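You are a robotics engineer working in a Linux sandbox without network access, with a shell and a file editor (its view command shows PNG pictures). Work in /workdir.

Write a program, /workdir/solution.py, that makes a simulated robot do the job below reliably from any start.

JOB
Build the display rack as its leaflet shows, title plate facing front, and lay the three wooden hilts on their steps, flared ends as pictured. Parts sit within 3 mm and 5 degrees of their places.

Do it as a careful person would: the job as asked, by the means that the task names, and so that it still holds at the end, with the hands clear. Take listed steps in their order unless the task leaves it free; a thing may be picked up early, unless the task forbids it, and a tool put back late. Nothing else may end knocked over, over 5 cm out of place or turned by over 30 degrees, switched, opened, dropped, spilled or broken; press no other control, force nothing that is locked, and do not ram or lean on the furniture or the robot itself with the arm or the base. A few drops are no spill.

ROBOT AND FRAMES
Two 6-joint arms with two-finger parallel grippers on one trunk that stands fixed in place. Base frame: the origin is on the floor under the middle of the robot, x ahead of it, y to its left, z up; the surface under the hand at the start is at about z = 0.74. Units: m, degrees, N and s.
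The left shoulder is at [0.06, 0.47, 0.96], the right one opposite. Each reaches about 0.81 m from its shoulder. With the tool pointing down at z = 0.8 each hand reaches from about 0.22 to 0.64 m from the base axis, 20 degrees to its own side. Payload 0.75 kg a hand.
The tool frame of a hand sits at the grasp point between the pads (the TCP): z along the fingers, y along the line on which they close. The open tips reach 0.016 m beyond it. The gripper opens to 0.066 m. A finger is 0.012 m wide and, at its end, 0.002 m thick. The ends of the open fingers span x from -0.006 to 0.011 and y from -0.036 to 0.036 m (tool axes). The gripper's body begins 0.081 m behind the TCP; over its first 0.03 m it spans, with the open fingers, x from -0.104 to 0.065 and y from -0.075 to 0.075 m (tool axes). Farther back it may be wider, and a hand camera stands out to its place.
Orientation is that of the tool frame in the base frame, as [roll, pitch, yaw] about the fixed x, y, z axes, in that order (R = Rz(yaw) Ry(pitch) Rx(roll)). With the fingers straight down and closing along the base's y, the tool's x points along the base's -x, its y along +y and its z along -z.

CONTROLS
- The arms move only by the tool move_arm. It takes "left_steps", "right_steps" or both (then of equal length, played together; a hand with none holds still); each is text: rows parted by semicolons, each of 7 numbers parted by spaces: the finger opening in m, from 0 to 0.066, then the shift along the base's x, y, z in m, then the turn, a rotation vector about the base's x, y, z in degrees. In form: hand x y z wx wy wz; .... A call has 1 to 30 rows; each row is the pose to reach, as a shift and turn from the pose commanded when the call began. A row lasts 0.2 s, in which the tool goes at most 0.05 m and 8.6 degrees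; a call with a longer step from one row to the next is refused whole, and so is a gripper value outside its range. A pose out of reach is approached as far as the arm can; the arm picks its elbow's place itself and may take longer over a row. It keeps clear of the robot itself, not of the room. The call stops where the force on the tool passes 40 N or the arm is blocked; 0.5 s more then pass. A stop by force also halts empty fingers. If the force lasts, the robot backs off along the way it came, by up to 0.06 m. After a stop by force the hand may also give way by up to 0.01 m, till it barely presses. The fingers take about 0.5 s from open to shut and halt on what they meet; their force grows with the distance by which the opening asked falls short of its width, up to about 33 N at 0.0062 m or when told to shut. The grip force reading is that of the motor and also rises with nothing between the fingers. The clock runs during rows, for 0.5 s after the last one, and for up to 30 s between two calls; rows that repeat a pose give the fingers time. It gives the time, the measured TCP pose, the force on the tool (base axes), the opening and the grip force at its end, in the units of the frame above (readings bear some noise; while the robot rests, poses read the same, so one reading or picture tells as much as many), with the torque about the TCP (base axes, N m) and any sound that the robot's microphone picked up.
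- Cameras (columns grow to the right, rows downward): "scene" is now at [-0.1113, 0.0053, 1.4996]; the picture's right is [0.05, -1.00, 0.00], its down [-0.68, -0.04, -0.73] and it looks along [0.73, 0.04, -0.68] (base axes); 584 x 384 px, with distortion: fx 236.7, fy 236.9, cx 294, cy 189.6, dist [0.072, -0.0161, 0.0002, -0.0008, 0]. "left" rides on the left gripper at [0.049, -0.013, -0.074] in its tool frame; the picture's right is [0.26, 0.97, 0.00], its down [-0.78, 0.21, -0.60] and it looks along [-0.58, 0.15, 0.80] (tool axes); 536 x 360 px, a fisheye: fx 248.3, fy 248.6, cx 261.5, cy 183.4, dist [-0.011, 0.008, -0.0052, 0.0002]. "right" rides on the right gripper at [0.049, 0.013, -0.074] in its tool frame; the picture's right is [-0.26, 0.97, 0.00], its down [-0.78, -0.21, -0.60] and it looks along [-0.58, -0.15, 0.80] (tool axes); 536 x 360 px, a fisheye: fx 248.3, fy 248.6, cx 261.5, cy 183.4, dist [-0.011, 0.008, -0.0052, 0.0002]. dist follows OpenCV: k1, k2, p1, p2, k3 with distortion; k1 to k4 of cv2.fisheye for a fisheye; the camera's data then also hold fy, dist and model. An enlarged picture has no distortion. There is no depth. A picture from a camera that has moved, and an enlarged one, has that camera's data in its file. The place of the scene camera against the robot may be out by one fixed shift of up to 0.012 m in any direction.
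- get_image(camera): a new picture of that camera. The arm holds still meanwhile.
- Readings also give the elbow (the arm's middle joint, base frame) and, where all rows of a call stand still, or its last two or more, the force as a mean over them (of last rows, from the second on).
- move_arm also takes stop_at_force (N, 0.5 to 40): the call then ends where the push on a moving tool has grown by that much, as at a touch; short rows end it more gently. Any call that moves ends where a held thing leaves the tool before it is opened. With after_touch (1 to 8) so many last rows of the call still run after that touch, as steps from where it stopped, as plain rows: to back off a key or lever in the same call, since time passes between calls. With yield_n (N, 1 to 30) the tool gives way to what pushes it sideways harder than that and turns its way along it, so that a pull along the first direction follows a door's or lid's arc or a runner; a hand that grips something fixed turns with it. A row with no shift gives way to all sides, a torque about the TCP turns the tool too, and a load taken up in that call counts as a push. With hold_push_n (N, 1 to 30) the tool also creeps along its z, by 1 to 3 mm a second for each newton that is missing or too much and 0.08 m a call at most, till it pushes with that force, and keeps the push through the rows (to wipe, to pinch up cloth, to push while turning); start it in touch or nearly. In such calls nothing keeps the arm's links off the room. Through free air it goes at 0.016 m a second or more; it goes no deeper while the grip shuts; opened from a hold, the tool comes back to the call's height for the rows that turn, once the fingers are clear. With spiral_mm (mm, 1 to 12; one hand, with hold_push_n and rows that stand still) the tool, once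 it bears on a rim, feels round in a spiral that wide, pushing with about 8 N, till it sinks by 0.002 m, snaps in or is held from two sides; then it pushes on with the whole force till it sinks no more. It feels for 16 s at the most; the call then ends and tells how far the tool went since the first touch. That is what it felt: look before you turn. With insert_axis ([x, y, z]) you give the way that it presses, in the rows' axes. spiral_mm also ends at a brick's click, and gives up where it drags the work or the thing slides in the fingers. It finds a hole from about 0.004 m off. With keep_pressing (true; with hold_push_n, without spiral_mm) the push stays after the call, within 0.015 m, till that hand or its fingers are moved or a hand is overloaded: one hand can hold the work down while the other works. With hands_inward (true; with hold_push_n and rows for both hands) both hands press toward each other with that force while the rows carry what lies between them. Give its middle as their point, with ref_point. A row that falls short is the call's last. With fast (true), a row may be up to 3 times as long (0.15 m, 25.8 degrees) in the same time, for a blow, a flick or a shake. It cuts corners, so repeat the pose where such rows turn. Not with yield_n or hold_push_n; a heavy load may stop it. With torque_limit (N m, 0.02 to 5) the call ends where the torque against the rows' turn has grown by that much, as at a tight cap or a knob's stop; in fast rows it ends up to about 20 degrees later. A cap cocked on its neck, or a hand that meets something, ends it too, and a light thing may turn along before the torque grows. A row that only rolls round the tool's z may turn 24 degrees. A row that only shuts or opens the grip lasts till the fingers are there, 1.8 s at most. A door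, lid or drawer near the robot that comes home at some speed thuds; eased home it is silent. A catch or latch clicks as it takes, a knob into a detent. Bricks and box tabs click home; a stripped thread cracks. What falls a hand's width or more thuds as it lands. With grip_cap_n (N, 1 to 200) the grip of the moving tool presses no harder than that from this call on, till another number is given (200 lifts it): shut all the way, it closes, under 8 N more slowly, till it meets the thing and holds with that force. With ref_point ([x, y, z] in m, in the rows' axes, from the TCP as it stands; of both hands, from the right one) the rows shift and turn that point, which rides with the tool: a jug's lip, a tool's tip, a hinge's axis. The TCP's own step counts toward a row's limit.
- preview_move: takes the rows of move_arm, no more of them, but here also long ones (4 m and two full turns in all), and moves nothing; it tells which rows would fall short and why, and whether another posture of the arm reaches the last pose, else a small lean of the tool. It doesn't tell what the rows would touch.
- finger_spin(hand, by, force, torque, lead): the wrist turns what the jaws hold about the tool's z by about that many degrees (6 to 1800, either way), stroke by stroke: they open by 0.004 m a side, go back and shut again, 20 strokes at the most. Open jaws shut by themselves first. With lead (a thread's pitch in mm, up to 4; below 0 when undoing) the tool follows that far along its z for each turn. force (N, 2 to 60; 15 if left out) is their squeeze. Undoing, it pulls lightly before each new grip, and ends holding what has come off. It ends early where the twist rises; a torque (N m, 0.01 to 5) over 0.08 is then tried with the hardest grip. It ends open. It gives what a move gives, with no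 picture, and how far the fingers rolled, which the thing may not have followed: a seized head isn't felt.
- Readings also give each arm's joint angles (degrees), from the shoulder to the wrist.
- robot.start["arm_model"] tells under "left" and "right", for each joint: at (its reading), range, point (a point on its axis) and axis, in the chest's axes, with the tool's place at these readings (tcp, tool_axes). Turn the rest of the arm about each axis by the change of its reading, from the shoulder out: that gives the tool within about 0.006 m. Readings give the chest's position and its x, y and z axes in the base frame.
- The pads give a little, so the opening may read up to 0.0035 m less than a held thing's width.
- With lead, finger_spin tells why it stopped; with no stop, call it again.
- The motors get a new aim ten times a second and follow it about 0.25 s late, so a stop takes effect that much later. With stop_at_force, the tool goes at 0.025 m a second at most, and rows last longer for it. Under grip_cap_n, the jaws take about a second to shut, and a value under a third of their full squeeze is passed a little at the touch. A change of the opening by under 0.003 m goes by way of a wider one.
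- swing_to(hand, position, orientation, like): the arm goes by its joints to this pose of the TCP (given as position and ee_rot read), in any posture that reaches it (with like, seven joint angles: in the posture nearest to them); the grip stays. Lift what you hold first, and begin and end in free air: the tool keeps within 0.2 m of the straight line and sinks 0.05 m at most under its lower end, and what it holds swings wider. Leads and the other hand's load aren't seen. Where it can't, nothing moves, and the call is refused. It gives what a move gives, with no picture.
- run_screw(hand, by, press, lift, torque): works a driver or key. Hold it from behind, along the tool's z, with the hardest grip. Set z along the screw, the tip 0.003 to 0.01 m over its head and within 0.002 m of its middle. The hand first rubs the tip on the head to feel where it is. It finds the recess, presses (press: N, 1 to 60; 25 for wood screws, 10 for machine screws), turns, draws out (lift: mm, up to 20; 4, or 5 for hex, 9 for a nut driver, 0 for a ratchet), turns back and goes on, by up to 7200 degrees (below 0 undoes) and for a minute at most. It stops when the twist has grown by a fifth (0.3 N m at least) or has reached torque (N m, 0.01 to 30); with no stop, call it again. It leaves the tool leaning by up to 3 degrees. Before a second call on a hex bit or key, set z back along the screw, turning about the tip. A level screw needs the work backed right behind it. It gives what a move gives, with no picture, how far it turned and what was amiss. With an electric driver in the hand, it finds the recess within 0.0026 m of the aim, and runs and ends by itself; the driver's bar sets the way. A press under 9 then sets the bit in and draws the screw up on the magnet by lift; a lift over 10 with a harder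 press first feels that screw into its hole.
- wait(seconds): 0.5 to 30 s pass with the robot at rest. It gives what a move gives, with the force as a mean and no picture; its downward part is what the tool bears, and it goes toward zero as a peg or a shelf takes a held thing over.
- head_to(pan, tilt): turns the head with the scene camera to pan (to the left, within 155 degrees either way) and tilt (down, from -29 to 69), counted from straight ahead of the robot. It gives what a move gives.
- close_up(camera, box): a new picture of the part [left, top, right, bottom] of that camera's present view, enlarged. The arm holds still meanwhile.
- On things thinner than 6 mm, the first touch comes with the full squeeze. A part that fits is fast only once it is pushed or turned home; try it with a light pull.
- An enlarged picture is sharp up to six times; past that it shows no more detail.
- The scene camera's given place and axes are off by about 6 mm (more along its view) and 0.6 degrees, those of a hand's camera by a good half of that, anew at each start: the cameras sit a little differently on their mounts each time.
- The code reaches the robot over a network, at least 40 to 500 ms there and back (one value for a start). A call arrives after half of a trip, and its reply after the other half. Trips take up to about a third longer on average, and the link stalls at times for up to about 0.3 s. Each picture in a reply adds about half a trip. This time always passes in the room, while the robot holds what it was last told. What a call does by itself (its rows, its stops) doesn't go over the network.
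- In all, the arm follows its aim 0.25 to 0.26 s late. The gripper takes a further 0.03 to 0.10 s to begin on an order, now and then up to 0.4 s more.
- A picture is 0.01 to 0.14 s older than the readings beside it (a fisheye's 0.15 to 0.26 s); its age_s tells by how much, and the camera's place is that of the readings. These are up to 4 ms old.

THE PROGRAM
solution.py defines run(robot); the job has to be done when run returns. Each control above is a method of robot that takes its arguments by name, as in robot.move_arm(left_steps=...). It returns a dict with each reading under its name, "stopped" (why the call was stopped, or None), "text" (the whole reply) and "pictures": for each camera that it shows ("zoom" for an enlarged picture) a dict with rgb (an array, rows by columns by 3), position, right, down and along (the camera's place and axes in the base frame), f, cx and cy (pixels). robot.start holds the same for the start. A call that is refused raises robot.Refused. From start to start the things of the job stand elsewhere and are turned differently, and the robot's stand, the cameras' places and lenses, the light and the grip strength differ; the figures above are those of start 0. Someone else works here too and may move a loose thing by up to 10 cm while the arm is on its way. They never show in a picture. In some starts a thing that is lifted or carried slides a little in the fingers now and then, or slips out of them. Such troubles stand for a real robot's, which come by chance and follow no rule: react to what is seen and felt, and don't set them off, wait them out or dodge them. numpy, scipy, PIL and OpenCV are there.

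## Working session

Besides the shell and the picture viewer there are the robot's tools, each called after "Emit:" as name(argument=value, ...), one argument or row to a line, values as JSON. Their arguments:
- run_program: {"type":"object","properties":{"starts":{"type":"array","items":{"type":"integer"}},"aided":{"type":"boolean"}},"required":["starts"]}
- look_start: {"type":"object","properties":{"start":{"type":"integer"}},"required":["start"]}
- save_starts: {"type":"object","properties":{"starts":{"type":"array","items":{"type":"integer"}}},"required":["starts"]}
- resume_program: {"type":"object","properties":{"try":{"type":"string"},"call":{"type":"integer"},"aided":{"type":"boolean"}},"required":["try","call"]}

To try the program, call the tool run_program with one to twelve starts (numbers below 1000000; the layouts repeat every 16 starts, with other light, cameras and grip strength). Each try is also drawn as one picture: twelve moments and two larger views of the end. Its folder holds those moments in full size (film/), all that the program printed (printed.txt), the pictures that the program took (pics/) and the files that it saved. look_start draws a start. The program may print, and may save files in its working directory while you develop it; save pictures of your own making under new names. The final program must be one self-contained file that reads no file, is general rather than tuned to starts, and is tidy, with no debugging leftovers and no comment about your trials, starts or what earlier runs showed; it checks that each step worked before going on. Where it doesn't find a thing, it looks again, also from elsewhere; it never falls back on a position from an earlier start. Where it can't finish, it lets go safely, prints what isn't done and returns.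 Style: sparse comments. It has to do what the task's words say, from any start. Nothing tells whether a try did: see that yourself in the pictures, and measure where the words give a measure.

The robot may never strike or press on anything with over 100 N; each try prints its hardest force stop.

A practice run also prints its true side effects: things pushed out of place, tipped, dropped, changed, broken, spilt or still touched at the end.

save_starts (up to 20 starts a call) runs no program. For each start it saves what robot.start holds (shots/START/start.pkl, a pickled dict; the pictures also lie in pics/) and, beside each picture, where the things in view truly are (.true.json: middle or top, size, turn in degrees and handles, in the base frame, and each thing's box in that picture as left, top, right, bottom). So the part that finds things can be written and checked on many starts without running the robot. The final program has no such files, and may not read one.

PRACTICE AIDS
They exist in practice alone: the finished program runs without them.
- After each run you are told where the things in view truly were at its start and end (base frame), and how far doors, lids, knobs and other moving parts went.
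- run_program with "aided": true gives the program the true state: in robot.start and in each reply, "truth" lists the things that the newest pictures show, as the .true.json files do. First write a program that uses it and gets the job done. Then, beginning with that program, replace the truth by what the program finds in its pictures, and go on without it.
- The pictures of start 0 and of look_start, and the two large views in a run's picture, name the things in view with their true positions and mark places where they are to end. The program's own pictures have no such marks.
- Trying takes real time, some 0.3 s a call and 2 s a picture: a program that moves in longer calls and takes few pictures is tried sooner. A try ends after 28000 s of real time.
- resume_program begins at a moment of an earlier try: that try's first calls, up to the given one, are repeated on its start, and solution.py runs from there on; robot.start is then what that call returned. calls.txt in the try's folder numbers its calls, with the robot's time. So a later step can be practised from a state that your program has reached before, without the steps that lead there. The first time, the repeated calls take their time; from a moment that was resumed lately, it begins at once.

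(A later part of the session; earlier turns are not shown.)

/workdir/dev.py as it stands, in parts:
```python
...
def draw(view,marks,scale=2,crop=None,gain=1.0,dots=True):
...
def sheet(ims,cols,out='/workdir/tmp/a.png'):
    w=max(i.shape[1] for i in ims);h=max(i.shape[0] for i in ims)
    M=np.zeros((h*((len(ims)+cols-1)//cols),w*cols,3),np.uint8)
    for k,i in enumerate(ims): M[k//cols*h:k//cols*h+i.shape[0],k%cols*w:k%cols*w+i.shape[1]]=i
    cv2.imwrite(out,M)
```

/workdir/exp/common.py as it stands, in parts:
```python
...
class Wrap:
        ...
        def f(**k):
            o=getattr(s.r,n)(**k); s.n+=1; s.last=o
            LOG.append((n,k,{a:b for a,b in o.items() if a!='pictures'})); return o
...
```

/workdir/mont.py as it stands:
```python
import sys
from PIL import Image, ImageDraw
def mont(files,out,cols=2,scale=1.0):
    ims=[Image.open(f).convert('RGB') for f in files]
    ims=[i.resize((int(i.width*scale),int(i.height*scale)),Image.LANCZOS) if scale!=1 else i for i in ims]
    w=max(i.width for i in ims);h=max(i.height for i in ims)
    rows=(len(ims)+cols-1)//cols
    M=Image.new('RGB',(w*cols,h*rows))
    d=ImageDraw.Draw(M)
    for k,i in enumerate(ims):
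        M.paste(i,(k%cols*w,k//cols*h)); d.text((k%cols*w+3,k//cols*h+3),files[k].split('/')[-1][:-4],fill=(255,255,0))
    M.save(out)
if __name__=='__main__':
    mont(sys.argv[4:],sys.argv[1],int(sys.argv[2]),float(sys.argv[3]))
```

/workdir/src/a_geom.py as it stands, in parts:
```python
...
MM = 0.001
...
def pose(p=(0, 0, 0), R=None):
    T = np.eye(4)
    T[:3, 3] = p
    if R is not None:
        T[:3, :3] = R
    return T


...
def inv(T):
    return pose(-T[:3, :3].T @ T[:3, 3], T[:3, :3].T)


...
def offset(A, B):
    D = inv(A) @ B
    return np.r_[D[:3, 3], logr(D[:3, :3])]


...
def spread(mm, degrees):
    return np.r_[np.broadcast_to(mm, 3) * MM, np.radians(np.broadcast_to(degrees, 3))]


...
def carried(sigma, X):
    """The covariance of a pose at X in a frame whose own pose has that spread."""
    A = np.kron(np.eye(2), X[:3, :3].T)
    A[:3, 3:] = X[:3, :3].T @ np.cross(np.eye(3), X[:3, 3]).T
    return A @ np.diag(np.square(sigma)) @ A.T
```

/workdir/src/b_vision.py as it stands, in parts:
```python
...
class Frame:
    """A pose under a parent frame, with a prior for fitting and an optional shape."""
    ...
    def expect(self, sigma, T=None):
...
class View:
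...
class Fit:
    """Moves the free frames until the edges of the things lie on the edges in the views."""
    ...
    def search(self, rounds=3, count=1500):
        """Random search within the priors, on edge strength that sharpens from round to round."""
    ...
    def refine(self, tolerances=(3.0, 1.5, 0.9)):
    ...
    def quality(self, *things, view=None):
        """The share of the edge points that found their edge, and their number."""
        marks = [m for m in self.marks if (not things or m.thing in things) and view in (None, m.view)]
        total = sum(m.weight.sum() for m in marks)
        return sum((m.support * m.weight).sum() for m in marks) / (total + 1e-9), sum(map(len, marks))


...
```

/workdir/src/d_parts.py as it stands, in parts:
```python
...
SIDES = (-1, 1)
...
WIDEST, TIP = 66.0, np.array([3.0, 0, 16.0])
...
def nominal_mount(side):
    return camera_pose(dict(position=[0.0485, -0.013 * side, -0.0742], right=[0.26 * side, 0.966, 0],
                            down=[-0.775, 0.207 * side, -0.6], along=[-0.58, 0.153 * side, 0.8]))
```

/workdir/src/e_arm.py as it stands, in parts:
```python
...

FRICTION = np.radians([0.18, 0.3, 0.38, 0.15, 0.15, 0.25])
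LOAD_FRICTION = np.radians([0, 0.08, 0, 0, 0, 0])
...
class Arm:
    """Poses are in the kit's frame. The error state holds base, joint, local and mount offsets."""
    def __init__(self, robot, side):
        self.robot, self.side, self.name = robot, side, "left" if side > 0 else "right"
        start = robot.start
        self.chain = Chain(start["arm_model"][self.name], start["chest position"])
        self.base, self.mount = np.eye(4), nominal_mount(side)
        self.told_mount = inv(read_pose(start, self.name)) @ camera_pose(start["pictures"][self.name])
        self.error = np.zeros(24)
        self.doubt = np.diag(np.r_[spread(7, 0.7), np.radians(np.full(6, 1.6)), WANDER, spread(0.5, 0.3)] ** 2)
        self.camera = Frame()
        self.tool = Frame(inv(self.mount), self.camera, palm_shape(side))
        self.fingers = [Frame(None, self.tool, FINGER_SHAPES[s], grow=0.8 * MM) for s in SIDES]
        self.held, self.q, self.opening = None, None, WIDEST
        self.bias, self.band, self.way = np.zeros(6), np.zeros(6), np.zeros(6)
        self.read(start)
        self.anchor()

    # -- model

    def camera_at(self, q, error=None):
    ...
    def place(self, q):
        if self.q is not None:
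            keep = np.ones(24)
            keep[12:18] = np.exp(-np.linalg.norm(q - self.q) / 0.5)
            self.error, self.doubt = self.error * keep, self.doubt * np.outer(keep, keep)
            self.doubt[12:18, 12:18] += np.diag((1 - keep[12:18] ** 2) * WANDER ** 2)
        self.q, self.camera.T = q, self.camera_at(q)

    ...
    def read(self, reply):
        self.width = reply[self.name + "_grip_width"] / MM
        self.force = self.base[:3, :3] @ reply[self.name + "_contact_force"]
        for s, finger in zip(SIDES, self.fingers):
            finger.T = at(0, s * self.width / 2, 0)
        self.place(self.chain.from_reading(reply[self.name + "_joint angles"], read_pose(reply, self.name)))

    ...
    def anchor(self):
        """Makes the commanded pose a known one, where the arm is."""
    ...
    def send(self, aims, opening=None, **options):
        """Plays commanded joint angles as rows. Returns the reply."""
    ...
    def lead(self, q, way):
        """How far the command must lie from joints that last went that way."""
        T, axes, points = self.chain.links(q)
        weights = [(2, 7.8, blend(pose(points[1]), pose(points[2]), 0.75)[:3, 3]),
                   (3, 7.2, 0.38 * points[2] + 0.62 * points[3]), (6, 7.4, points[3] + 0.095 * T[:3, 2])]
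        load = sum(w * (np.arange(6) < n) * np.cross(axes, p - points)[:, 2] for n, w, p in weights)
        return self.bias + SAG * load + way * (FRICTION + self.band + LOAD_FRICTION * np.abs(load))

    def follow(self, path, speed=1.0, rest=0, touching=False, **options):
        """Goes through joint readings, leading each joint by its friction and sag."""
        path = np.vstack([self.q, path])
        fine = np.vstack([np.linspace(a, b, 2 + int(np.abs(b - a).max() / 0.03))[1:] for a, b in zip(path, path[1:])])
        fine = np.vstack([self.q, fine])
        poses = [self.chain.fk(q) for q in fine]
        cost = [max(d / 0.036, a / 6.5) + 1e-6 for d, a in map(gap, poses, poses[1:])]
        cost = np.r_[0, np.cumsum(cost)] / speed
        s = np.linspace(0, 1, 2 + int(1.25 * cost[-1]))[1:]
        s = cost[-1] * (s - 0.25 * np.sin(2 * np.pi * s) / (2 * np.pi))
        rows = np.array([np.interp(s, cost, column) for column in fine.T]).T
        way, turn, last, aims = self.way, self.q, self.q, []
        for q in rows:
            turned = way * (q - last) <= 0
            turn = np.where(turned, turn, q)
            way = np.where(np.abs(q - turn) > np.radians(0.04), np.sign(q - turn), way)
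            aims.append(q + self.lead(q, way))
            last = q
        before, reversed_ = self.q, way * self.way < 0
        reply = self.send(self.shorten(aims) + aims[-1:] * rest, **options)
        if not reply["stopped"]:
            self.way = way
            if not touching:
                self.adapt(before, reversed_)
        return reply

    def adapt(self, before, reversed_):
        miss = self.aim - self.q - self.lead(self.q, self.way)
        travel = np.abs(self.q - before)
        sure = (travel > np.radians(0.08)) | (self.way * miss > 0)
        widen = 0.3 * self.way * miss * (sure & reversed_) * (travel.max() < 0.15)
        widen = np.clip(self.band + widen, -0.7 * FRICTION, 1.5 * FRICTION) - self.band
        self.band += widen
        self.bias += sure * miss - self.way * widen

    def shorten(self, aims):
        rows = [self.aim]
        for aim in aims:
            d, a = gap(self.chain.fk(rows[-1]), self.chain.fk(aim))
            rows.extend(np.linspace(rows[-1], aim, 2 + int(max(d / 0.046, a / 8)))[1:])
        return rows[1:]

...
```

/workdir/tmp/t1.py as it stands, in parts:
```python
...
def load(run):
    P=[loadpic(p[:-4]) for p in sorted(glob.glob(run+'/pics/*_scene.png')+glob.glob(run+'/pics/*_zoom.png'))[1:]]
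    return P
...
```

```bash
cd /workdir && cat exp/common.py exp/e3.py exp/e5.py; ls runs; ls runs/015_start16 runs/015_start16/*| head -60
```

```text
import pickle, time
LOG=[]
np.set_printoptions(precision=2,suppress=True,linewidth=200)
class Wrap:
    def __init__(s,r): s.r=r; s.start=r.start; s.Refused=r.Refused; s.n=0
    def __getattr__(s,n):
        def f(**k):
            o=getattr(s.r,n)(**k); s.n+=1; s.last=o
            LOG.append((n,k,{a:b for a,b in o.items() if a!='pictures'})); return o
        return f
def draw(view,marks,scale=1,gain=1.3):
    im=(255*(view.rgb/255.)**(1/gain)).astype(np.uint8)
    im=cv2.resize(im[...,::-1],None,fx=scale,fy=scale,interpolation=cv2.INTER_CUBIC)
    for m in marks:
        if m.view is not view: continue
        uv=view.project(apply(m.thing.world,m.P)); sup=getattr(m,'support',np.zeros(len(m)))
        for p,s in zip(uv,sup):
            q=(p+0.5)*scale-0.5
            cv2.circle(im,(int(q[0]*16),int(q[1]*16)),12,(0,255,0) if s>0.4 else (0,0,255),-1,cv2.LINE_AA,4)
    return im
def toolR(az,tilt,spin=0): return rot(EZ,az)@rot(EY,-tilt)@rot(EZ,spin)@np.diag([-1.,1,-1])
def show(d): return np.r_[d[:3]*1000,np.degrees(d[3:])]
def diff(A,B): return np.r_[(B-A)[:3,3]*1000,np.degrees(logr(B[:3,:3]@A[:3,:3].T))]
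_follow=Arm.follow
def follow(self,path,*a,**k):
    q0=self.q; r=_follow(self,path,*a,**k); LOG.append(('follow',self.name,dict(q0=q0,want=np.array(path)[-1],q=self.q,aim=self.aim,way=self.way,bias=self.bias.copy(),band=self.band.copy(),touching=k.get('touching'),held=self.held and self.held.name))); return r
Arm.follow=follow
class World:
    def __init__(s,robot):
        s.robot=robot; s.arms={k:Arm(robot,k) for k in SIDES}
        for a in s.arms.values():
            a.camera.expect(spread([3,3,5],0.6)); a.tool.attach(None)
            Fit([View(robot.start['pictures'][a.name],a.camera)],a.fingers,a.fingers,[a.camera]).search().refine()
            a.tool.attach(a.camera); a.mount=inv(a.tool.T); a.place(a.q)
            T=pose([0.2,0.62*a.side,1.08],toolR(0,0)); a.follow([a.solve(T)],rest=0)
        o=robot.get_image(camera='scene'); pic=o['pictures']['scene']; tr=o['truth']; tr=tr['things'] if isinstance(tr,dict) else tr
        P=min([t['centre'] for t in tr if t['name']=='stepped upright'],key=lambda c:c[1]); O=np.array([P[0]-0.0575,P[1]-0.215,0.752]); s.O=O
        s.mat=Frame(None,None,mat_shape(),'mat'); s.room=Frame(None,None,room_shape(),'room')
        s.plinth=Frame(None,None,plinth_shape(),'plinth').expect(spread([0.5,0.5,0.02],[0.01,0.01,0.1])); s.parts=[]
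        S={n:globals()[n+'_shape']() for n in 'upright saddle peg rail plate hilt'.split()}
        def add(n,T,sg): s.parts.append(Frame(T,None,S[n],n).expect(sg)); s.parts[-1].sg=sg
        for t in tr:
            c=np.array(t['centre'])-O; n=t['name']; R=rot(EZ,t['yaw']+90); flat=spread([0.7,0.7,0.2],[0.1,0.1,0.6])
            if n=='stepped upright': add('upright',pose(c*[1,1,0]+[0,0,.016]),flat)
            if n=='hilt saddle' and t['tilt']<5: add('saddle',pose(c-[0,0,.005],R),flat)
            if n=='locking peg': add('peg',pose(c-[0,0,.030]),flat)
            if n=='oak tie rail': add('rail',pose(c,rot(EZ,t['yaw'])),flat)
            if n=='brass title plate': add('plate',pose(c-[0,0,.015]),flat)
            if 'wooden hilt' in n: add('hilt',pose(c,rot(EZ,t['yaw'])@rot(EY,90)),spread(0.7,0.4))
        s.scene=Frame(shifted(camera_pose(pic),-O)).expect(spread(6,0.6)); v=View(pic,s.scene)
        F=Fit([v],s.things(),s.things(),[s.scene]).search().refine(); print('scene',F.quality())
        for a in s.arms.values(): a.base=s.scene.T@inv(camera_pose(pic)); a.place(a.q)
    def things(s): return [s.mat,s.plinth]+s.parts
    def obstacles(s,arm,without=()):
        return Obstacles(solids_of([(t.world,t.shape) for t in s.things()+[s.room] if t is not arm.held and t not in without]+s.arms[-arm.side].body(s.arms[-arm.side].q)))
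    def look(s,arm,focus,span,free,tag=''):
        views=[arm.picture()]
        if span:
            u=views[0].project(focus); h=span/2; u=np.clip(u,h,views[0].size-h)
            views.append(arm.picture([int(u[0]-h),int(u[1]-h),int(u[0]+h),int(u[1]+h)]))
        t0=time.process_time(); arm.predict()
        bl=s.things()+[s.room]+arm.fingers
        F=Fit(views,s.things(),bl,[arm.camera])
        if np.sqrt(np.diag(arm.expected))[:3].max()>0.002: F.search().refine()
        if arm.held in free:
            arm.held.expect(carried(spread([1,0.3,1],[0.7,3,0.7]),inv(arm.tool.T@pose(TIP*MM))@arm.held.T)); Fit(views[:1],[arm.held],bl,[arm.held]).search()
        F=Fit(views,s.things(),bl,[arm.camera]+free).refine()
        print('look',s.robot.n,tag,np.array(F.quality()),'cam',show(offset(arm.camera.mean,arm.camera.T)),*[x for f in free if f is not s.plinth for x in (f.name,np.array(F.quality(f)),show(offset(f.mean,f.T)))],'%.1fs'%(time.process_time()-t0))
        arm.learn()
        cv2.imwrite('o_%03d.png'%s.robot.n,draw(views[-1],F.marks))
        LOG.append(('look',s.robot.n,dict(cam=arm.camera.T,held=arm.held and arm.held.name,things=[(t.name,t.world) for t in s.things()],width=arm.width,tool=arm.tool.T)))
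        for f in free: f.expect(f.cov+np.diag(spread(0.3,0.3)**2) if f is not s.plinth else spread([0.2,0.2,0.02],[0.01,0.01,0.05]))
        return F
    def goto(s,arm,T,opening=None):
        q=arm.solve(T); arm.follow(arm.route(q,s.obstacles(arm),opening),opening=opening)
    def pick(s,arm,part,G,w,back=0.05,cap=None):
        T=part.world@G; s.goto(arm,shifted(T,-T[:3,2]*back),min(66,w+16))
        s.look(arm,part.world[:3,3],0,[part]); T=part.world@G
        arm.glide(shifted(T,-T[:3,2]*0.02)); s.look(arm,T[:3,3],0,[part]); T=part.world@G
        arm.creep(T,T[:3,2],(10,4,0)); print(' at grasp',diff(T,arm.tool.world))
        r=arm.grip(0); print(' grip',arm.width,r[arm.name+'_finger_force'],diff(T,arm.tool.world),r['time'])
        part.attach(arm.camera); arm.held=part
        part.expect(carried(spread([1.5,0.4,1.5],[2,3,2]),inv(G@pose(TIP*MM))),arm.tool.T@inv(G))
    def tool_for(s,arm,T): return T@inv(arm.held.world)@arm.tool.world
    def drop(s,arm,w):
        part=arm.held; part.attach(None); arm.held=None; part.expect(spread(1,1)); arm.grip(w+8)
def tipgrasp(p,R): return pose(np.array(p)*MM,R)@pose(-np.array([3,0,13])*MM)
def run(robot):
    robot=Wrap(robot)
    try: body(robot)
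    finally: pickle.dump(LOG,open('log.pkl','wb'))

def trials(W,arm,goal,depth,host,plan):
    part=arm.held
    for n,(dx,dy,dz) in enumerate(plan+[(0,0,0)]*4):
        G=goal(); up=lambda h: shifted(G,np.array([dx,dy,h])*MM)@pose(R=rot(EZ,dz))
        arm.glide(shifted(arm.tool.world,[0,0,max(0.001,G[2,3]+(depth+16)*MM-part.world[2,3])]),touching=True)
        arm.glide(W.tool_for(arm,up(depth+12)))
        W.look(arm,G[:3,3],0,[part,host]); G=goal(); es=[]
        for h in (7,4,1.5):
            arm.glide(W.tool_for(arm,up(depth+h))); es.append(diff(up(depth+h),part.world))
        pre=diff(G,part.world)
        arm.glide(W.tool_for(arm,up(depth-4)),0.06,touching=True); mid=diff(G,part.world); end=mid
        if mid[2]<depth-2:
            arm.glide(shifted(arm.tool.world,[0,0,-(mid[2]+4)*MM]),0.1,touching=True); end=diff(G,part.world)
        print('TRIAL',part.name,dx,dy,dz,'steps',es[0][:3],es[1][:3],'pre',pre,'mid',mid[:3],'end',end,'OK' if end[2]<2 else 'no')
        if n>=len(plan) and end[2]<2: return True
def body(robot):
    W=World(robot); arm=W.arms[1]; other=W.arms[-1]
    ups=sorted([p for p in W.parts if p.name=='upright'],key=lambda p:p.T[1,3]); up=ups[0]
    def inspect(part,p):
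        if abs(W.O[1]-0.01)>0.02: return
        T=part.world.copy(); T[:3,:3]=rot(EZ,35); T[:3,3]=[-0.03,0.0,0.16]
        W.goto(arm,W.tool_for(arm,T)); c=apply(part.world,np.array(p)*MM)
        R=toolR(90,62); W.goto(other,pose(c-R[:,2]*0.07-R[:,0]*0.05,R))
        W.look(other,c,70,[]); W.look(other,c,140,[]); W.goto(other,pose([-0.2,-0.5,0.3],toolR(0,0)))
    W.goto(arm,pose([0,0.15,0.2],toolR(0,10))); W.look(arm,None,0,[W.plinth])
    W.pick(arm,up,tipgrasp([8,0,35],toolR(0,15)),19,0.07)
    arm.glide(shifted(arm.tool.world,[0,0,0.04]),touching=True); W.look(arm,up.world[:3,3],0,[up]); inspect(up,[-35,0,-10])
    goal=lambda: W.plinth.world@at(SLOT_X,SLOT_Y,PLINTH_TOP)
    W.goto(arm,W.tool_for(arm,shifted(goal(),[0,0,0.04])))
    if not trials(W,arm,goal,15,W.plinth,[(0,0,0),(0,0.8,0),(0,-0.8,0),(0,1.5,0),(0,-1.5,0),(1.5,0,0),(-1.5,0,0)]): return
    W.drop(arm,19); arm.glide(shifted(arm.tool.world,[0,0,0.08])); W.look(arm,up.world[:3,3],200,[up,W.plinth]); print('upright',diff(goal(),up.world))
    best=None; ob=None
    for sd in [p for p in W.parts if p.name=='saddle']:
        for k in (0,180):
            G=pose(R=rot(EZ,k))@tipgrasp([0,0,5],toolR(0,10)); q=arm.solve(sd.world@G)
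            if q is not None and arm.solve(shifted(sd.world@G,[0,0,0.07])) is not None:
                c=W.obstacles(arm,[sd]).clearance(arm.hand(sd.world@G,32))-abs(q[5])*0.002
                if best is None or c>best[0]: best=(c,sd,k)
    c,sd,k=best; sd.T=sd.T@pose(R=rot(EZ,k)); sd.expect(sd.sg); print('saddle',c,sd.T[:3,3])
    W.pick(arm,sd,tipgrasp([0,0,5],toolR(0,10)),16)
    arm.glide(shifted(arm.tool.world,[0,0,0.04]),touching=True); W.look(arm,sd.world[:3,3],0,[sd]); inspect(sd,[0,0,-5])
    goal=lambda: up.world@at(0,0,60)
    W.goto(arm,W.tool_for(arm,shifted(goal(),[-0.01,0,0.04])))
    trials(W,arm,goal,10.3,up,[(0,0,0),(0,0.7,0),(0,-0.7,0),(0,1.3,0),(0,-1.3,0),(1.2,0,0),(-1.2,0,0)])
    W.drop(arm,16); arm.glide(shifted(arm.tool.world,[0,0,0.04])); W.look(arm,sd.world[:3,3],200,[sd,up]); print('saddle',diff(goal(),sd.world))

def body(robot):
    arms={k:Arm(robot,k) for k in SIDES}
    for a in arms.values():
        T=pose([0.2,0.62*a.side,1.08],toolR(0,0)); a.follow([a.solve(T)])
    robot.head_to(pan=0,tilt=47)
    pic=robot.get_image(camera='scene')['pictures']['scene']; v=View(pic,Frame(camera_pose(pic)))
    P=np.array([(x,y,0.76) for x in np.arange(0.2,0.91,0.05) for y in np.arange(-0.6,0.61,0.05)])
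    uv=v.project(P); uv=uv[v.inside(uv)]
    tile=v.size*0.58*v.f[0]/v.size[0]; lo,hi=uv.min(0),uv.max(0)
    n=np.ceil(((hi-lo)/tile-0.1)/0.9).astype(int)
    for c in itertools.product(*(np.linspace(lo[k],hi[k]-tile[k],n[k]) for k in (0,1))):
        c=np.array(c)
        if ((uv>c)&(uv<c+tile)).all(1).sum()>3: robot.close_up(camera='scene',box=[int(x) for x in np.r_[c,c+tile]])
    print(n)
002_start1
003_start0
004_start14
004_start15
004_start2
004_start3
004_start5
004_start9
005_start0
006_start0
006_start20
007_start1
008_start1
009_start1
010_start1
011_start1
012_start1
013_start1
013_start10
013_start4
013_start8
014_start1
015_start16
015_start17
015_start18
015_start19
015_start20
015_start21
015_start23
015_start25
015_start27
015_start28
015_start30
015_start31
runs/015_start16/calls.txt
runs/015_start16/film.png
runs/015_start16/log.pkl
runs/015_start16/printed.txt
runs/015_start16/solution.py

runs/015_start16:
calls.txt
film
film.png
log.pkl
pics
printed.txt
solution.py

runs/015_start16/film:
00_0s.png
01_0s.png
02_8s.png
03_8s.png
04_8s.png
05_8s.png
06_12s.png
07_12s.png
08_12s.png
09_12s.png
10_15s.png
11_15s.png

runs/015_start16/pics:
000_left.json
000_left.png
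000_right.json
000_right.png
000_scene.json
000_scene.png
007_scene.json
007_scene.png
008_zoom.json
008_zoom.png
009_zoom.json
009_zoom.png
010_zoom.json
010_zoom.png
011_zoom.json
011_zoom.png
012_zoom.json
012_zoom.png
013_zoom.json
013_zoom.png
014_zoom.json
014_zoom.png
015_zoom.json
015_zoom.png
```

View /workdir/start0/pics/000_scene.png

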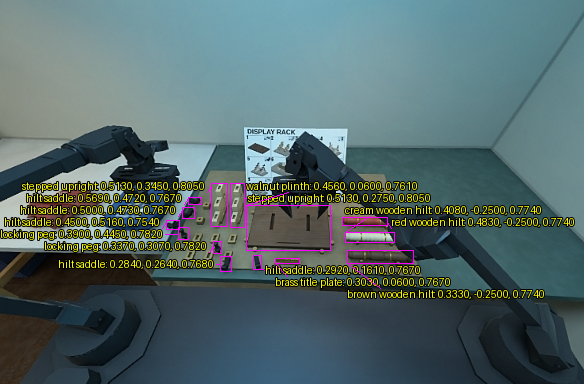

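```bash
cd /workdir && cat > tmp/lay.py <<'E'
from dev import *
def truth(n):
    d=json.load(open('shots/%d/pics/000_scene.true.json'%(n%16))); return d['things'] if isinstance(d,dict) else d
print(truth(0)[0])
for n in range(16):
    tr=truth(n); U=[t['centre'] for t in tr if t['name']=='walnut plinth'][0]; O=np.array([U[0],U[1],0.752])
    s=''
    for t in tr:
        c=(np.array(t['centre'])-O)*1000
        nm=t['name']
        if 'saddle' in nm: s+=' S(%d,%d,%d y%d%s)'%(*c,t['yaw'],' t%d'%t['tilt'] if t['tilt']>3 else '')
        if 'peg' in nm: s+=' P(%d,%d,%d%s)'%(*c,' t%d'%t['tilt'] if t['tilt']>3 else '')
        if 'rail' in nm: s+=' R(%d,%d,%d y%d t%d)'%(*c,t['yaw'],t['tilt'])
    print(n,O[:2],s)
E
./py tmp/lay.py; tail -30 runs/015_start16/printed.txt; cat runs/015_start16/calls.txt | head -20
```

```text
{'name': 'stepped upright', 'centre': [0.513, 0.275, 0.805], 'size': [0.019, 0.15, 0.105], 'yaw': -90.0, 'tilt': 0, 'foot_top_z': [0.753, 0.858], 'box': [230, 183, 244, 227]}
0 [0.46 0.06]  R(149,-365,7 y-122 t0) P(-119,247,30) P(-66,385,30) S(-172,204,16 y83) S(-164,101,15 y-70) S(-6,456,2 y179 t29) S(193,228,15 y-85) S(112,412,15 y2) S(43,413,15 y59)
1 [0.46 0.01]  R(159,-369,7 y-44 t0) P(205,265,30) P(158,279,30) S(-104,297,15 y170) S(-148,393,15 y70) S(-6,415,15 y-119) S(199,327,15 y129) S(-153,143,15 y149) S(77,400,15 y-62)
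2 [ 0.41 -0.09]  R(112,-305,17 y-90 t0) P(-167,406,30) P(53,325,30) S(7,415,15 y94) S(-170,286,15 y-179) S(171,407,15 y-135) S(-123,156,8 y97 t90) S(195,254,15 y-86) S(-73,386,15 y96)
3 [0.56 0.01]  R(82,-399,7 y86 t0) P(-193,254,18) P(-145,294,30) S(25,404,15 y4) S(-83,464,-4 y135 t90) S(-165,105,15 y129) S(137,361,15 y-55) S(-97,282,16 y-152 t7) S(27,320,15 y81)
4 [ 0.46 -0.04]  R(112,-305,17 y-90 t0) P(-130,419,30) P(177,370,30) S(28,403,15 y-87) S(179,314,15 y172) S(-51,366,16 y27) S(-94,337,15 y-5) S(107,396,15 y73) S(-170,82,15 y178)
5 [ 0.46 -0.09]  R(112,-305,17 y-90 t0) P(-54,292,30) P(75,323,30) S(-160,-77,15 y-89) S(-194,386,3 y-167) S(-196,254,3 y176) S(170,306,15 y66) S(104,414,15 y135) S(-69,398,15 y24)
6 [0.41 0.06]  R(111,-305,17 y-90 t0) P(168,312,30) P(74,382,30) S(-162,379,15 y-88) S(11,319,15 y82) S(-77,404,15 y147) S(38,411,15 y0) S(-135,159,15 y-143) S(-174,224,16 y88)
7 [ 0.46 -0.04]  R(111,-305,17 y-90 t0) P(157,265,30) P(-61,192,30) S(-25,457,-4 y64 t90) S(-175,237,15 y-51) S(-128,183,16 y-9) S(-121,377,15 y88) S(182,334,15 y95) S(201,259,15 y31)
8 [0.46 0.06]  R(111,-305,17 y-90 t0) P(-103,325,30) P(-197,224,18) S(-95,243,15 y-89) S(-85,385,15 y85) S(-169,399,15 y-29) S(-132,123,15 y86) S(209,271,15 y-14) S(44,329,15 y175)
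9 [ 0.6  -0.04]  R(185,-369,7 y-77 t0) P(-136,307,30) P(-112,200,30) S(51,460,-4 y91 t90) S(-20,448,-4 y-114 t90) S(-139,120,15 y2) S(-154,68,15 y110) S(-150,183,16 y9) S(174,333,15 y-138)
10 [0.46 0.01]  R(172,-367,7 y-56 t0) P(-114,226,30) P(147,386,30) S(-174,129,15 y39) S(-31,446,3 y110) S(-174,419,15 y21) S(-17,368,15 y16) S(-156,184,16 y157) S(-173,270,16 y-33)
11 [0.51 0.06]  R(141,-374,7 y63 t0) P(-12,178,30) P(71,413,30) S(27,378,15 y-88) S(-62,473,-4 y71 t90) S(-39,393,15 y-15) S(175,383,15 y35) S(-150,387,15 y55) S(182,256,15 y18)
12 [ 0.46 -0.04]  R(180,-306,7 y-25 t0) P(-151,385,30) P(157,344,30) S(-6,397,15 y-55) S(130,448,-4 y152 t90) S(-163,233,15 y107) S(-141,105,15 y-55) S(-65,274,16 y-90) S(53,384,15 y-76)
13 [0.46 0.01]  R(194,-284,7 y3 t0) P(69,401,30) P(-84,426,18) S(-129,406,15 y152) S(-194,408,3 y171) S(21,328,15 y71) S(-78,309,15 y-94) S(18,435,4 y-38) S(184,336,15 y-10)
14 [ 0.46 -0.04]  R(202,-298,7 y18 t0) P(174,268,30) P(-53,304,30) S(-153,155,15 y137) S(-9,250,15 y-83) S(-127,379,15 y101) S(174,374,15 y-22) S(20,446,4 y180 t59) S(-100,437,3 y-88)
15 [0.51 0.01]  R(112,-305,17 y-90 t0) P(140,394,30) P(-94,304,30) S(-147,398,15 y132) S(-200,243,-4 y42 t90) S(-27,445,-4 y-68 t90) S(-30,364,15 y-138) S(-87,378,15 y-138) S(159,329,15 y-58)
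[4 2]
1 0.9 s swing_to
2 1.8 s swing_to
3 8.0 s move_arm
4 10.9 s move_arm
5 12.3 s head_to
6 12.5 s get_image
7 12.8 s close_up
8 13.3 s close_up
9 13.6 s close_up
10 13.9 s close_up
11 14.3 s close_up
12 14.6 s close_up
13 14.9 s close_up
14 15.2 s close_up
```

```bash
cd /workdir && rm -f tmp/a.png && ls runs/015_start16/pics/*zoom.png | wc -l && ./py mont.py tmp/a.png 4 0.7 runs/015_start16/pics/*zoom.png
```

```text
8
```

View /workdir/tmp/a.png

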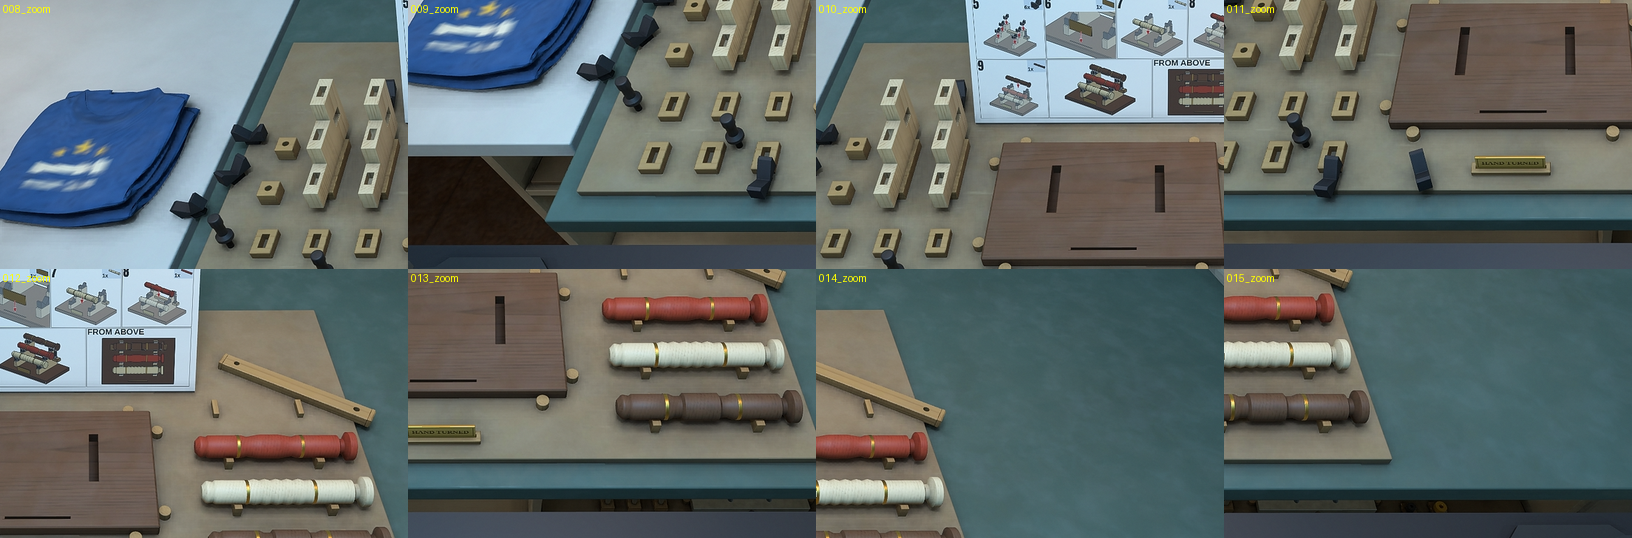

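```bash
cd /workdir && python3 - <<'E'
import re
p='src/e_arm.py'; s=open(p).read()
s=s.replace("FRICTION = np.radians([0.18, 0.3, 0.38, 0.15, 0.15, 0.25])","FRICTION = np.radians([0.33, 0.42, 0.42, 0.16, 0.1, 0.25])")
s=s.replace("spread(7, 0.7), np.radians(np.full(6, 1.6))","spread(9, 0.7), np.radians(np.full(6, 1.6))")
s=s.replace("""        self.bias, self.band, self.way = np.zeros(6), np.zeros(6), np.zeros(6)
        self.read(start)
        self.anchor()

    # -- model
""","""        self.bias, self.way = np.zeros(6), np.zeros(6)
        self.read(start)
        self.calibrate(View(start["pictures"][self.name], self.camera))
        self.anchor()

    # -- model

    def calibrate(self, view):
        \"\"\"Finds the camera's place on the hand from the empty fingers.\"\"\"
        fingers = [Frame(f.T, self.tool, f.shape) for f in self.fingers]
        self.tool.expect(carried(spread([2, 2, 1.5], 0.5), self.tool.T))
        fit = Fit([view], fingers, fingers, [self.tool]).search().refine()
        if fit.quality()[0] > 0.4:
            self.mount = inv(self.tool.T)
        self.tool.T = inv(self.mount)
        self.place(self.q)
        return fit
""")
s=s.replace("way * (FRICTION + self.band + LOAD_FRICTION * np.abs(load))","way * (FRICTION + LOAD_FRICTION * np.abs(load))")
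s=s.replace("""        before, reversed_ = self.q, way * self.way < 0
        reply = self.send(self.shorten(aims) + aims[-1:] * rest, **options)
        if not reply["stopped"]:
            self.way = way
            if not touching:
                self.adapt(before, reversed_)
        return reply

    def adapt(self, before, reversed_):
        miss = self.aim - self.q - self.lead(self.q, self.way)
        travel = np.abs(self.q - before)
        sure = (travel > np.radians(0.08)) | (self.way * miss > 0)
        widen = 0.3 * self.way * miss * (sure & reversed_) * (travel.max() < 0.15)
        widen = np.clip(self.band + widen, -0.7 * FRICTION, 1.5 * FRICTION) - self.band
        self.band += widen
        self.bias += sure * miss - self.way * widen
""","""        before = self.q
        reply = self.send(self.shorten(aims) + aims[-1:] * rest, **options)
        if not reply["stopped"]:
            self.way = way
            miss = self.aim - self.q - self.lead(self.q, way)
            self.bias += miss * (not touching) * ((np.abs(self.q - before) > np.radians(0.08)) | (way * miss > 0))
        return reply
""")
open(p,'w').write(s)
E
cat > tmp/cal.py <<'E'
from dev import *
class R:
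    def __init__(s,st): s.start=st
    def swing_to(s,**k): return s.start
ims=[]
for n in range(16):
    st=pickle.load(open('shots/%d/start.pkl'%n,'rb')); out=''
    for side in SIDES:
        a=Arm(R(st),side); a.mount=nominal_mount(side); a.tool.T=inv(a.mount); v=View(st['pictures'][a.name],a.camera); f=a.calibrate(v)
        d=offset(inv(nominal_mount(side))@pose(TIP*MM),a.tool.T@pose(TIP*MM)); c=offset(nominal_mount(side),a.mount); t=offset(nominal_mount(side),a.told_mount)
        out+=' q%.2f tip %s cam %s told %s|'%(f.quality()[0],d[:3]*1000,np.r_[c[:3]*1000,np.degrees(c[3:])].round(1),(t[:3]*1000).round(1))
        if n<4: ims.append(draw(v,f.marks,1,gain=1.5))
    print(n,out)
sheet(ims,4)
E
./py tmp/cal.py
./py - <<'E'
import pickle,numpy as np,sys
sys.path.insert(0,'/workdir')
from dev import *
# shoulder friction check from the e3 logs
for run in ('013_start8','013_start4','013_start10'):
    L=pickle.load(open('runs/%s/log.pkl'%run,'rb')); st=pickle.load(open('shots/0/start.pkl','rb'))
    class R:
        start=st
        def swing_to(s,**k): return st
    a=Arm(R(),1); rows=[]
    for e in L:
        if e[0]=='follow' and e[1]=='left' and not e[2]['touching']:
            d=e[2]; mv=d['q']-d['q0']; ok=np.abs(mv)>np.radians(0.15)
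            rows.append((np.sign(mv)*ok,np.degrees(d['aim']-d['q']-a.lead(d['q'],np.sign(mv)))))
    w=np.array([r[0] for r in rows]); m=np.array([r[1] for r in rows])
    print(run,len(rows),'extra band',np.array([(np.median(m[w[:,j]>0,j])-np.median(m[w[:,j]<0,j]))/2 for j in range(6)]),'bias',np.array([(np.median(m[w[:,j]>0,j])+np.median(m[w[:,j]<0,j]))/2 for j in range(6)]))
E
```

```text
0  q0.94 tip [-1.86 -1.28 -1.37] cam [ 0.7 -2.6 -0.2 -0.   0.  -0. ] told [0.8 0.3 0.2]| q0.85 tip [-2.93  1.7   3.87] cam [-1.1 -0.3 -5.   0.   0.1  0. ] told [0.9 0.7 0.1]|
1  q0.91 tip [ 2.35  0.26 -3.05] cam [-0.   0.1  3.8  0.   0.3 -0.3] told [-1.1 -0.1  0.1]| q0.91 tip [-0.24 -0.05 -0.11] cam [ 0.  -0.2 -0.   0.  -0.   0.5] told [-0.8  0.1 -0. ]|
2  q0.93 tip [-0.11 -1.55 -3.06] cam [ 1.5 -2.   2.2  0.1 -0.  -0. ] told [-0.3  0.4  0.6]| q0.89 tip [ 1.09 -2.56  1.06] cam [ 1.8  1.6  0.1 -0.2  0.2  0.3] told [-0.2  0.9  0.5]|
3  q0.92 tip [-1.53  1.84  2.53] cam [-2.1  0.4 -2.7 -0.2 -0.   0.1] told [ 0.7  0.2 -0. ]| q0.58 tip [-1.58 -1.67  3.69] cam [ 4.   1.3 -3.6 -0.1 -1.3  1.1] told [1.  0.4 0. ]|
4  q0.94 tip [-1.06 -1.17  2.71] cam [ 0.7  0.4 -3.  -0.1  0.1  0.1] told [-1.1 -0.6  0.1]| q0.90 tip [ 1.27 -1.76 -1.94] cam [ 1.2  0.1  2.5 -0.  -0.   0.5] told [-0.7 -0.5 -0.5]|
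5  q0.65 tip [-0.62 -2.35 -0.47] cam [ 3.1 -1.  -0.3  0.1 -0.7  0.7] told [-1.2  0.2  0.4]| q0.56 tip [ 5.53 -0.71 -1.02] cam [-1.1  3.8  4.1 -0.   0.4 -0.8] told [-0.9  0.2 -0. ]|
6  q0.87 tip [ 1.05 -0.41 -4.7 ] cam [ 0.5 -2.1  4.3 -0.   0.1  0.1] told [-0.1  0.2  0.4]| q0.88 tip [-1.6   0.09 -3.85] cam [-0.2 -3.1  2.2  0.3  0.3  0.2] told [-0.1  0.5  0.4]|
7  q0.93 tip [ 0.12  1.37 -0.92] cam [-1.3 -0.6  0.9 -0.3  0.  -0. ] told [-0.5  0.9  0.2]| q0.86 tip [ 4.06 -2.17 -0.38] cam [ 1.1  3.   2.9 -0.2 -0.1  0.1] told [-0.3  1.   0.5]|
8  q0.90 tip [-3.51 -3.43  5.24] cam [ 2.  -0.5 -6.8 -0.1  0.2 -0.2] told [-0.2  0.6  2.9]| q0.87 tip [-1.49  0.07  0.02] cam [ 0.1 -1.6 -1.  -0.3  0.1 -0.2] told [-0.5  0.3  0.3]|
9  q0.90 tip [-1.28  1.91  0.71] cam [-2.3 -0.5 -1.1 -0.2  0.1 -0.1] told [-1.2  0.2  0.3]| q0.83 tip [1.1  6.36 0.69] cam [-6.1 -0.8 -1.  -0.4 -0.2  0.1] told [-1.2 -0.  -0.2]|
10  q0.92 tip [-4.82 -3.28  0.91] cam [ 1.7 -4.  -4.  -0.1  0.2 -0.3] told [0.6 0.1 0.1]| q0.85 tip [-1.65 -4.4  -1.47] cam [ 3.9 -1.3  0.9 -0.1  0.4  0.3] told [0.7 0.3 0.3]|
11  q0.88 tip [-0.94 -0.98  1.21] cam [ 0.4 -0.3 -1.7 -0.   0.1  0.3] told [ 0.6 -0.4 -0.2]| q0.88 tip [ 3.41 -3.82 -2.25] cam [ 2.8  2.   4.3 -0.   0.  -0.1] told [ 1.3 -0.4 -0.6]|
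12  q0.91 tip [-1.69  0.71 -3.23] cam [-1.6 -3.3  1.7 -0.1  0.2  0.2] told [-1.   0.4  0.5]| q0.88 tip [ 1.09 -0.05 -4.12] cam [-0.6 -1.7  3.9 -0.1  0.2  0.2] told [-1.1  0.1 -0.3]|
13  q0.93 tip [ 1.87  0.88 -1.57] cam [-0.4  0.9  2.5  0.1 -0.   0.1] told [ 0.6 -0.6 -0.3]| q0.92 tip [-0.63 -0.76 -0.22] cam [ 0.5 -0.7 -0.1 -0.2  0.2  0.1] told [ 1.  -0.2 -0.2]|
14  q0.92 tip [-3.17  1.59  3.31] cam [-2.1 -0.1 -4.2  0.  -0.1 -0.1] told [0.  0.2 0.1]| q0.88 tip [ 1.88  2.72 -0.09] cam [-3.5  1.1  0.8  0.2  0.2  0. ] told [0.5 0.3 0.5]|
15  q0.92 tip [-1.74  0.29  0.53] cam [-0.9 -1.3 -1.4 -0.2  0.2 -0.4] told [ 0.4 -0.6 -0.3]| q0.86 tip [ 0.91 -3.37 -3.36] cam [ 2.8 -0.6  3.7 -0.   0.1  0.3] told [ 0.9 -0.2 -0.5]|
013_start8 80 extra band [-0.03 -0.26  0.08 -0.03 -0.09 -0.04] bias [ 0.    0.05  0.19  0.11 -0.12  0.14]
013_start4 24 extra band [-0.19 -0.87  0.3  -0.05  0.34  0.05] bias [-0.02  1.62  0.6   0.27  0.23 -0.04]
013_start10 7 extra band [ 0.02 -0.09  0.01  0.06 -0.3   0.15] bias [-0.07 -0.06  0.1   0.15 -0.24 -0.01]
```

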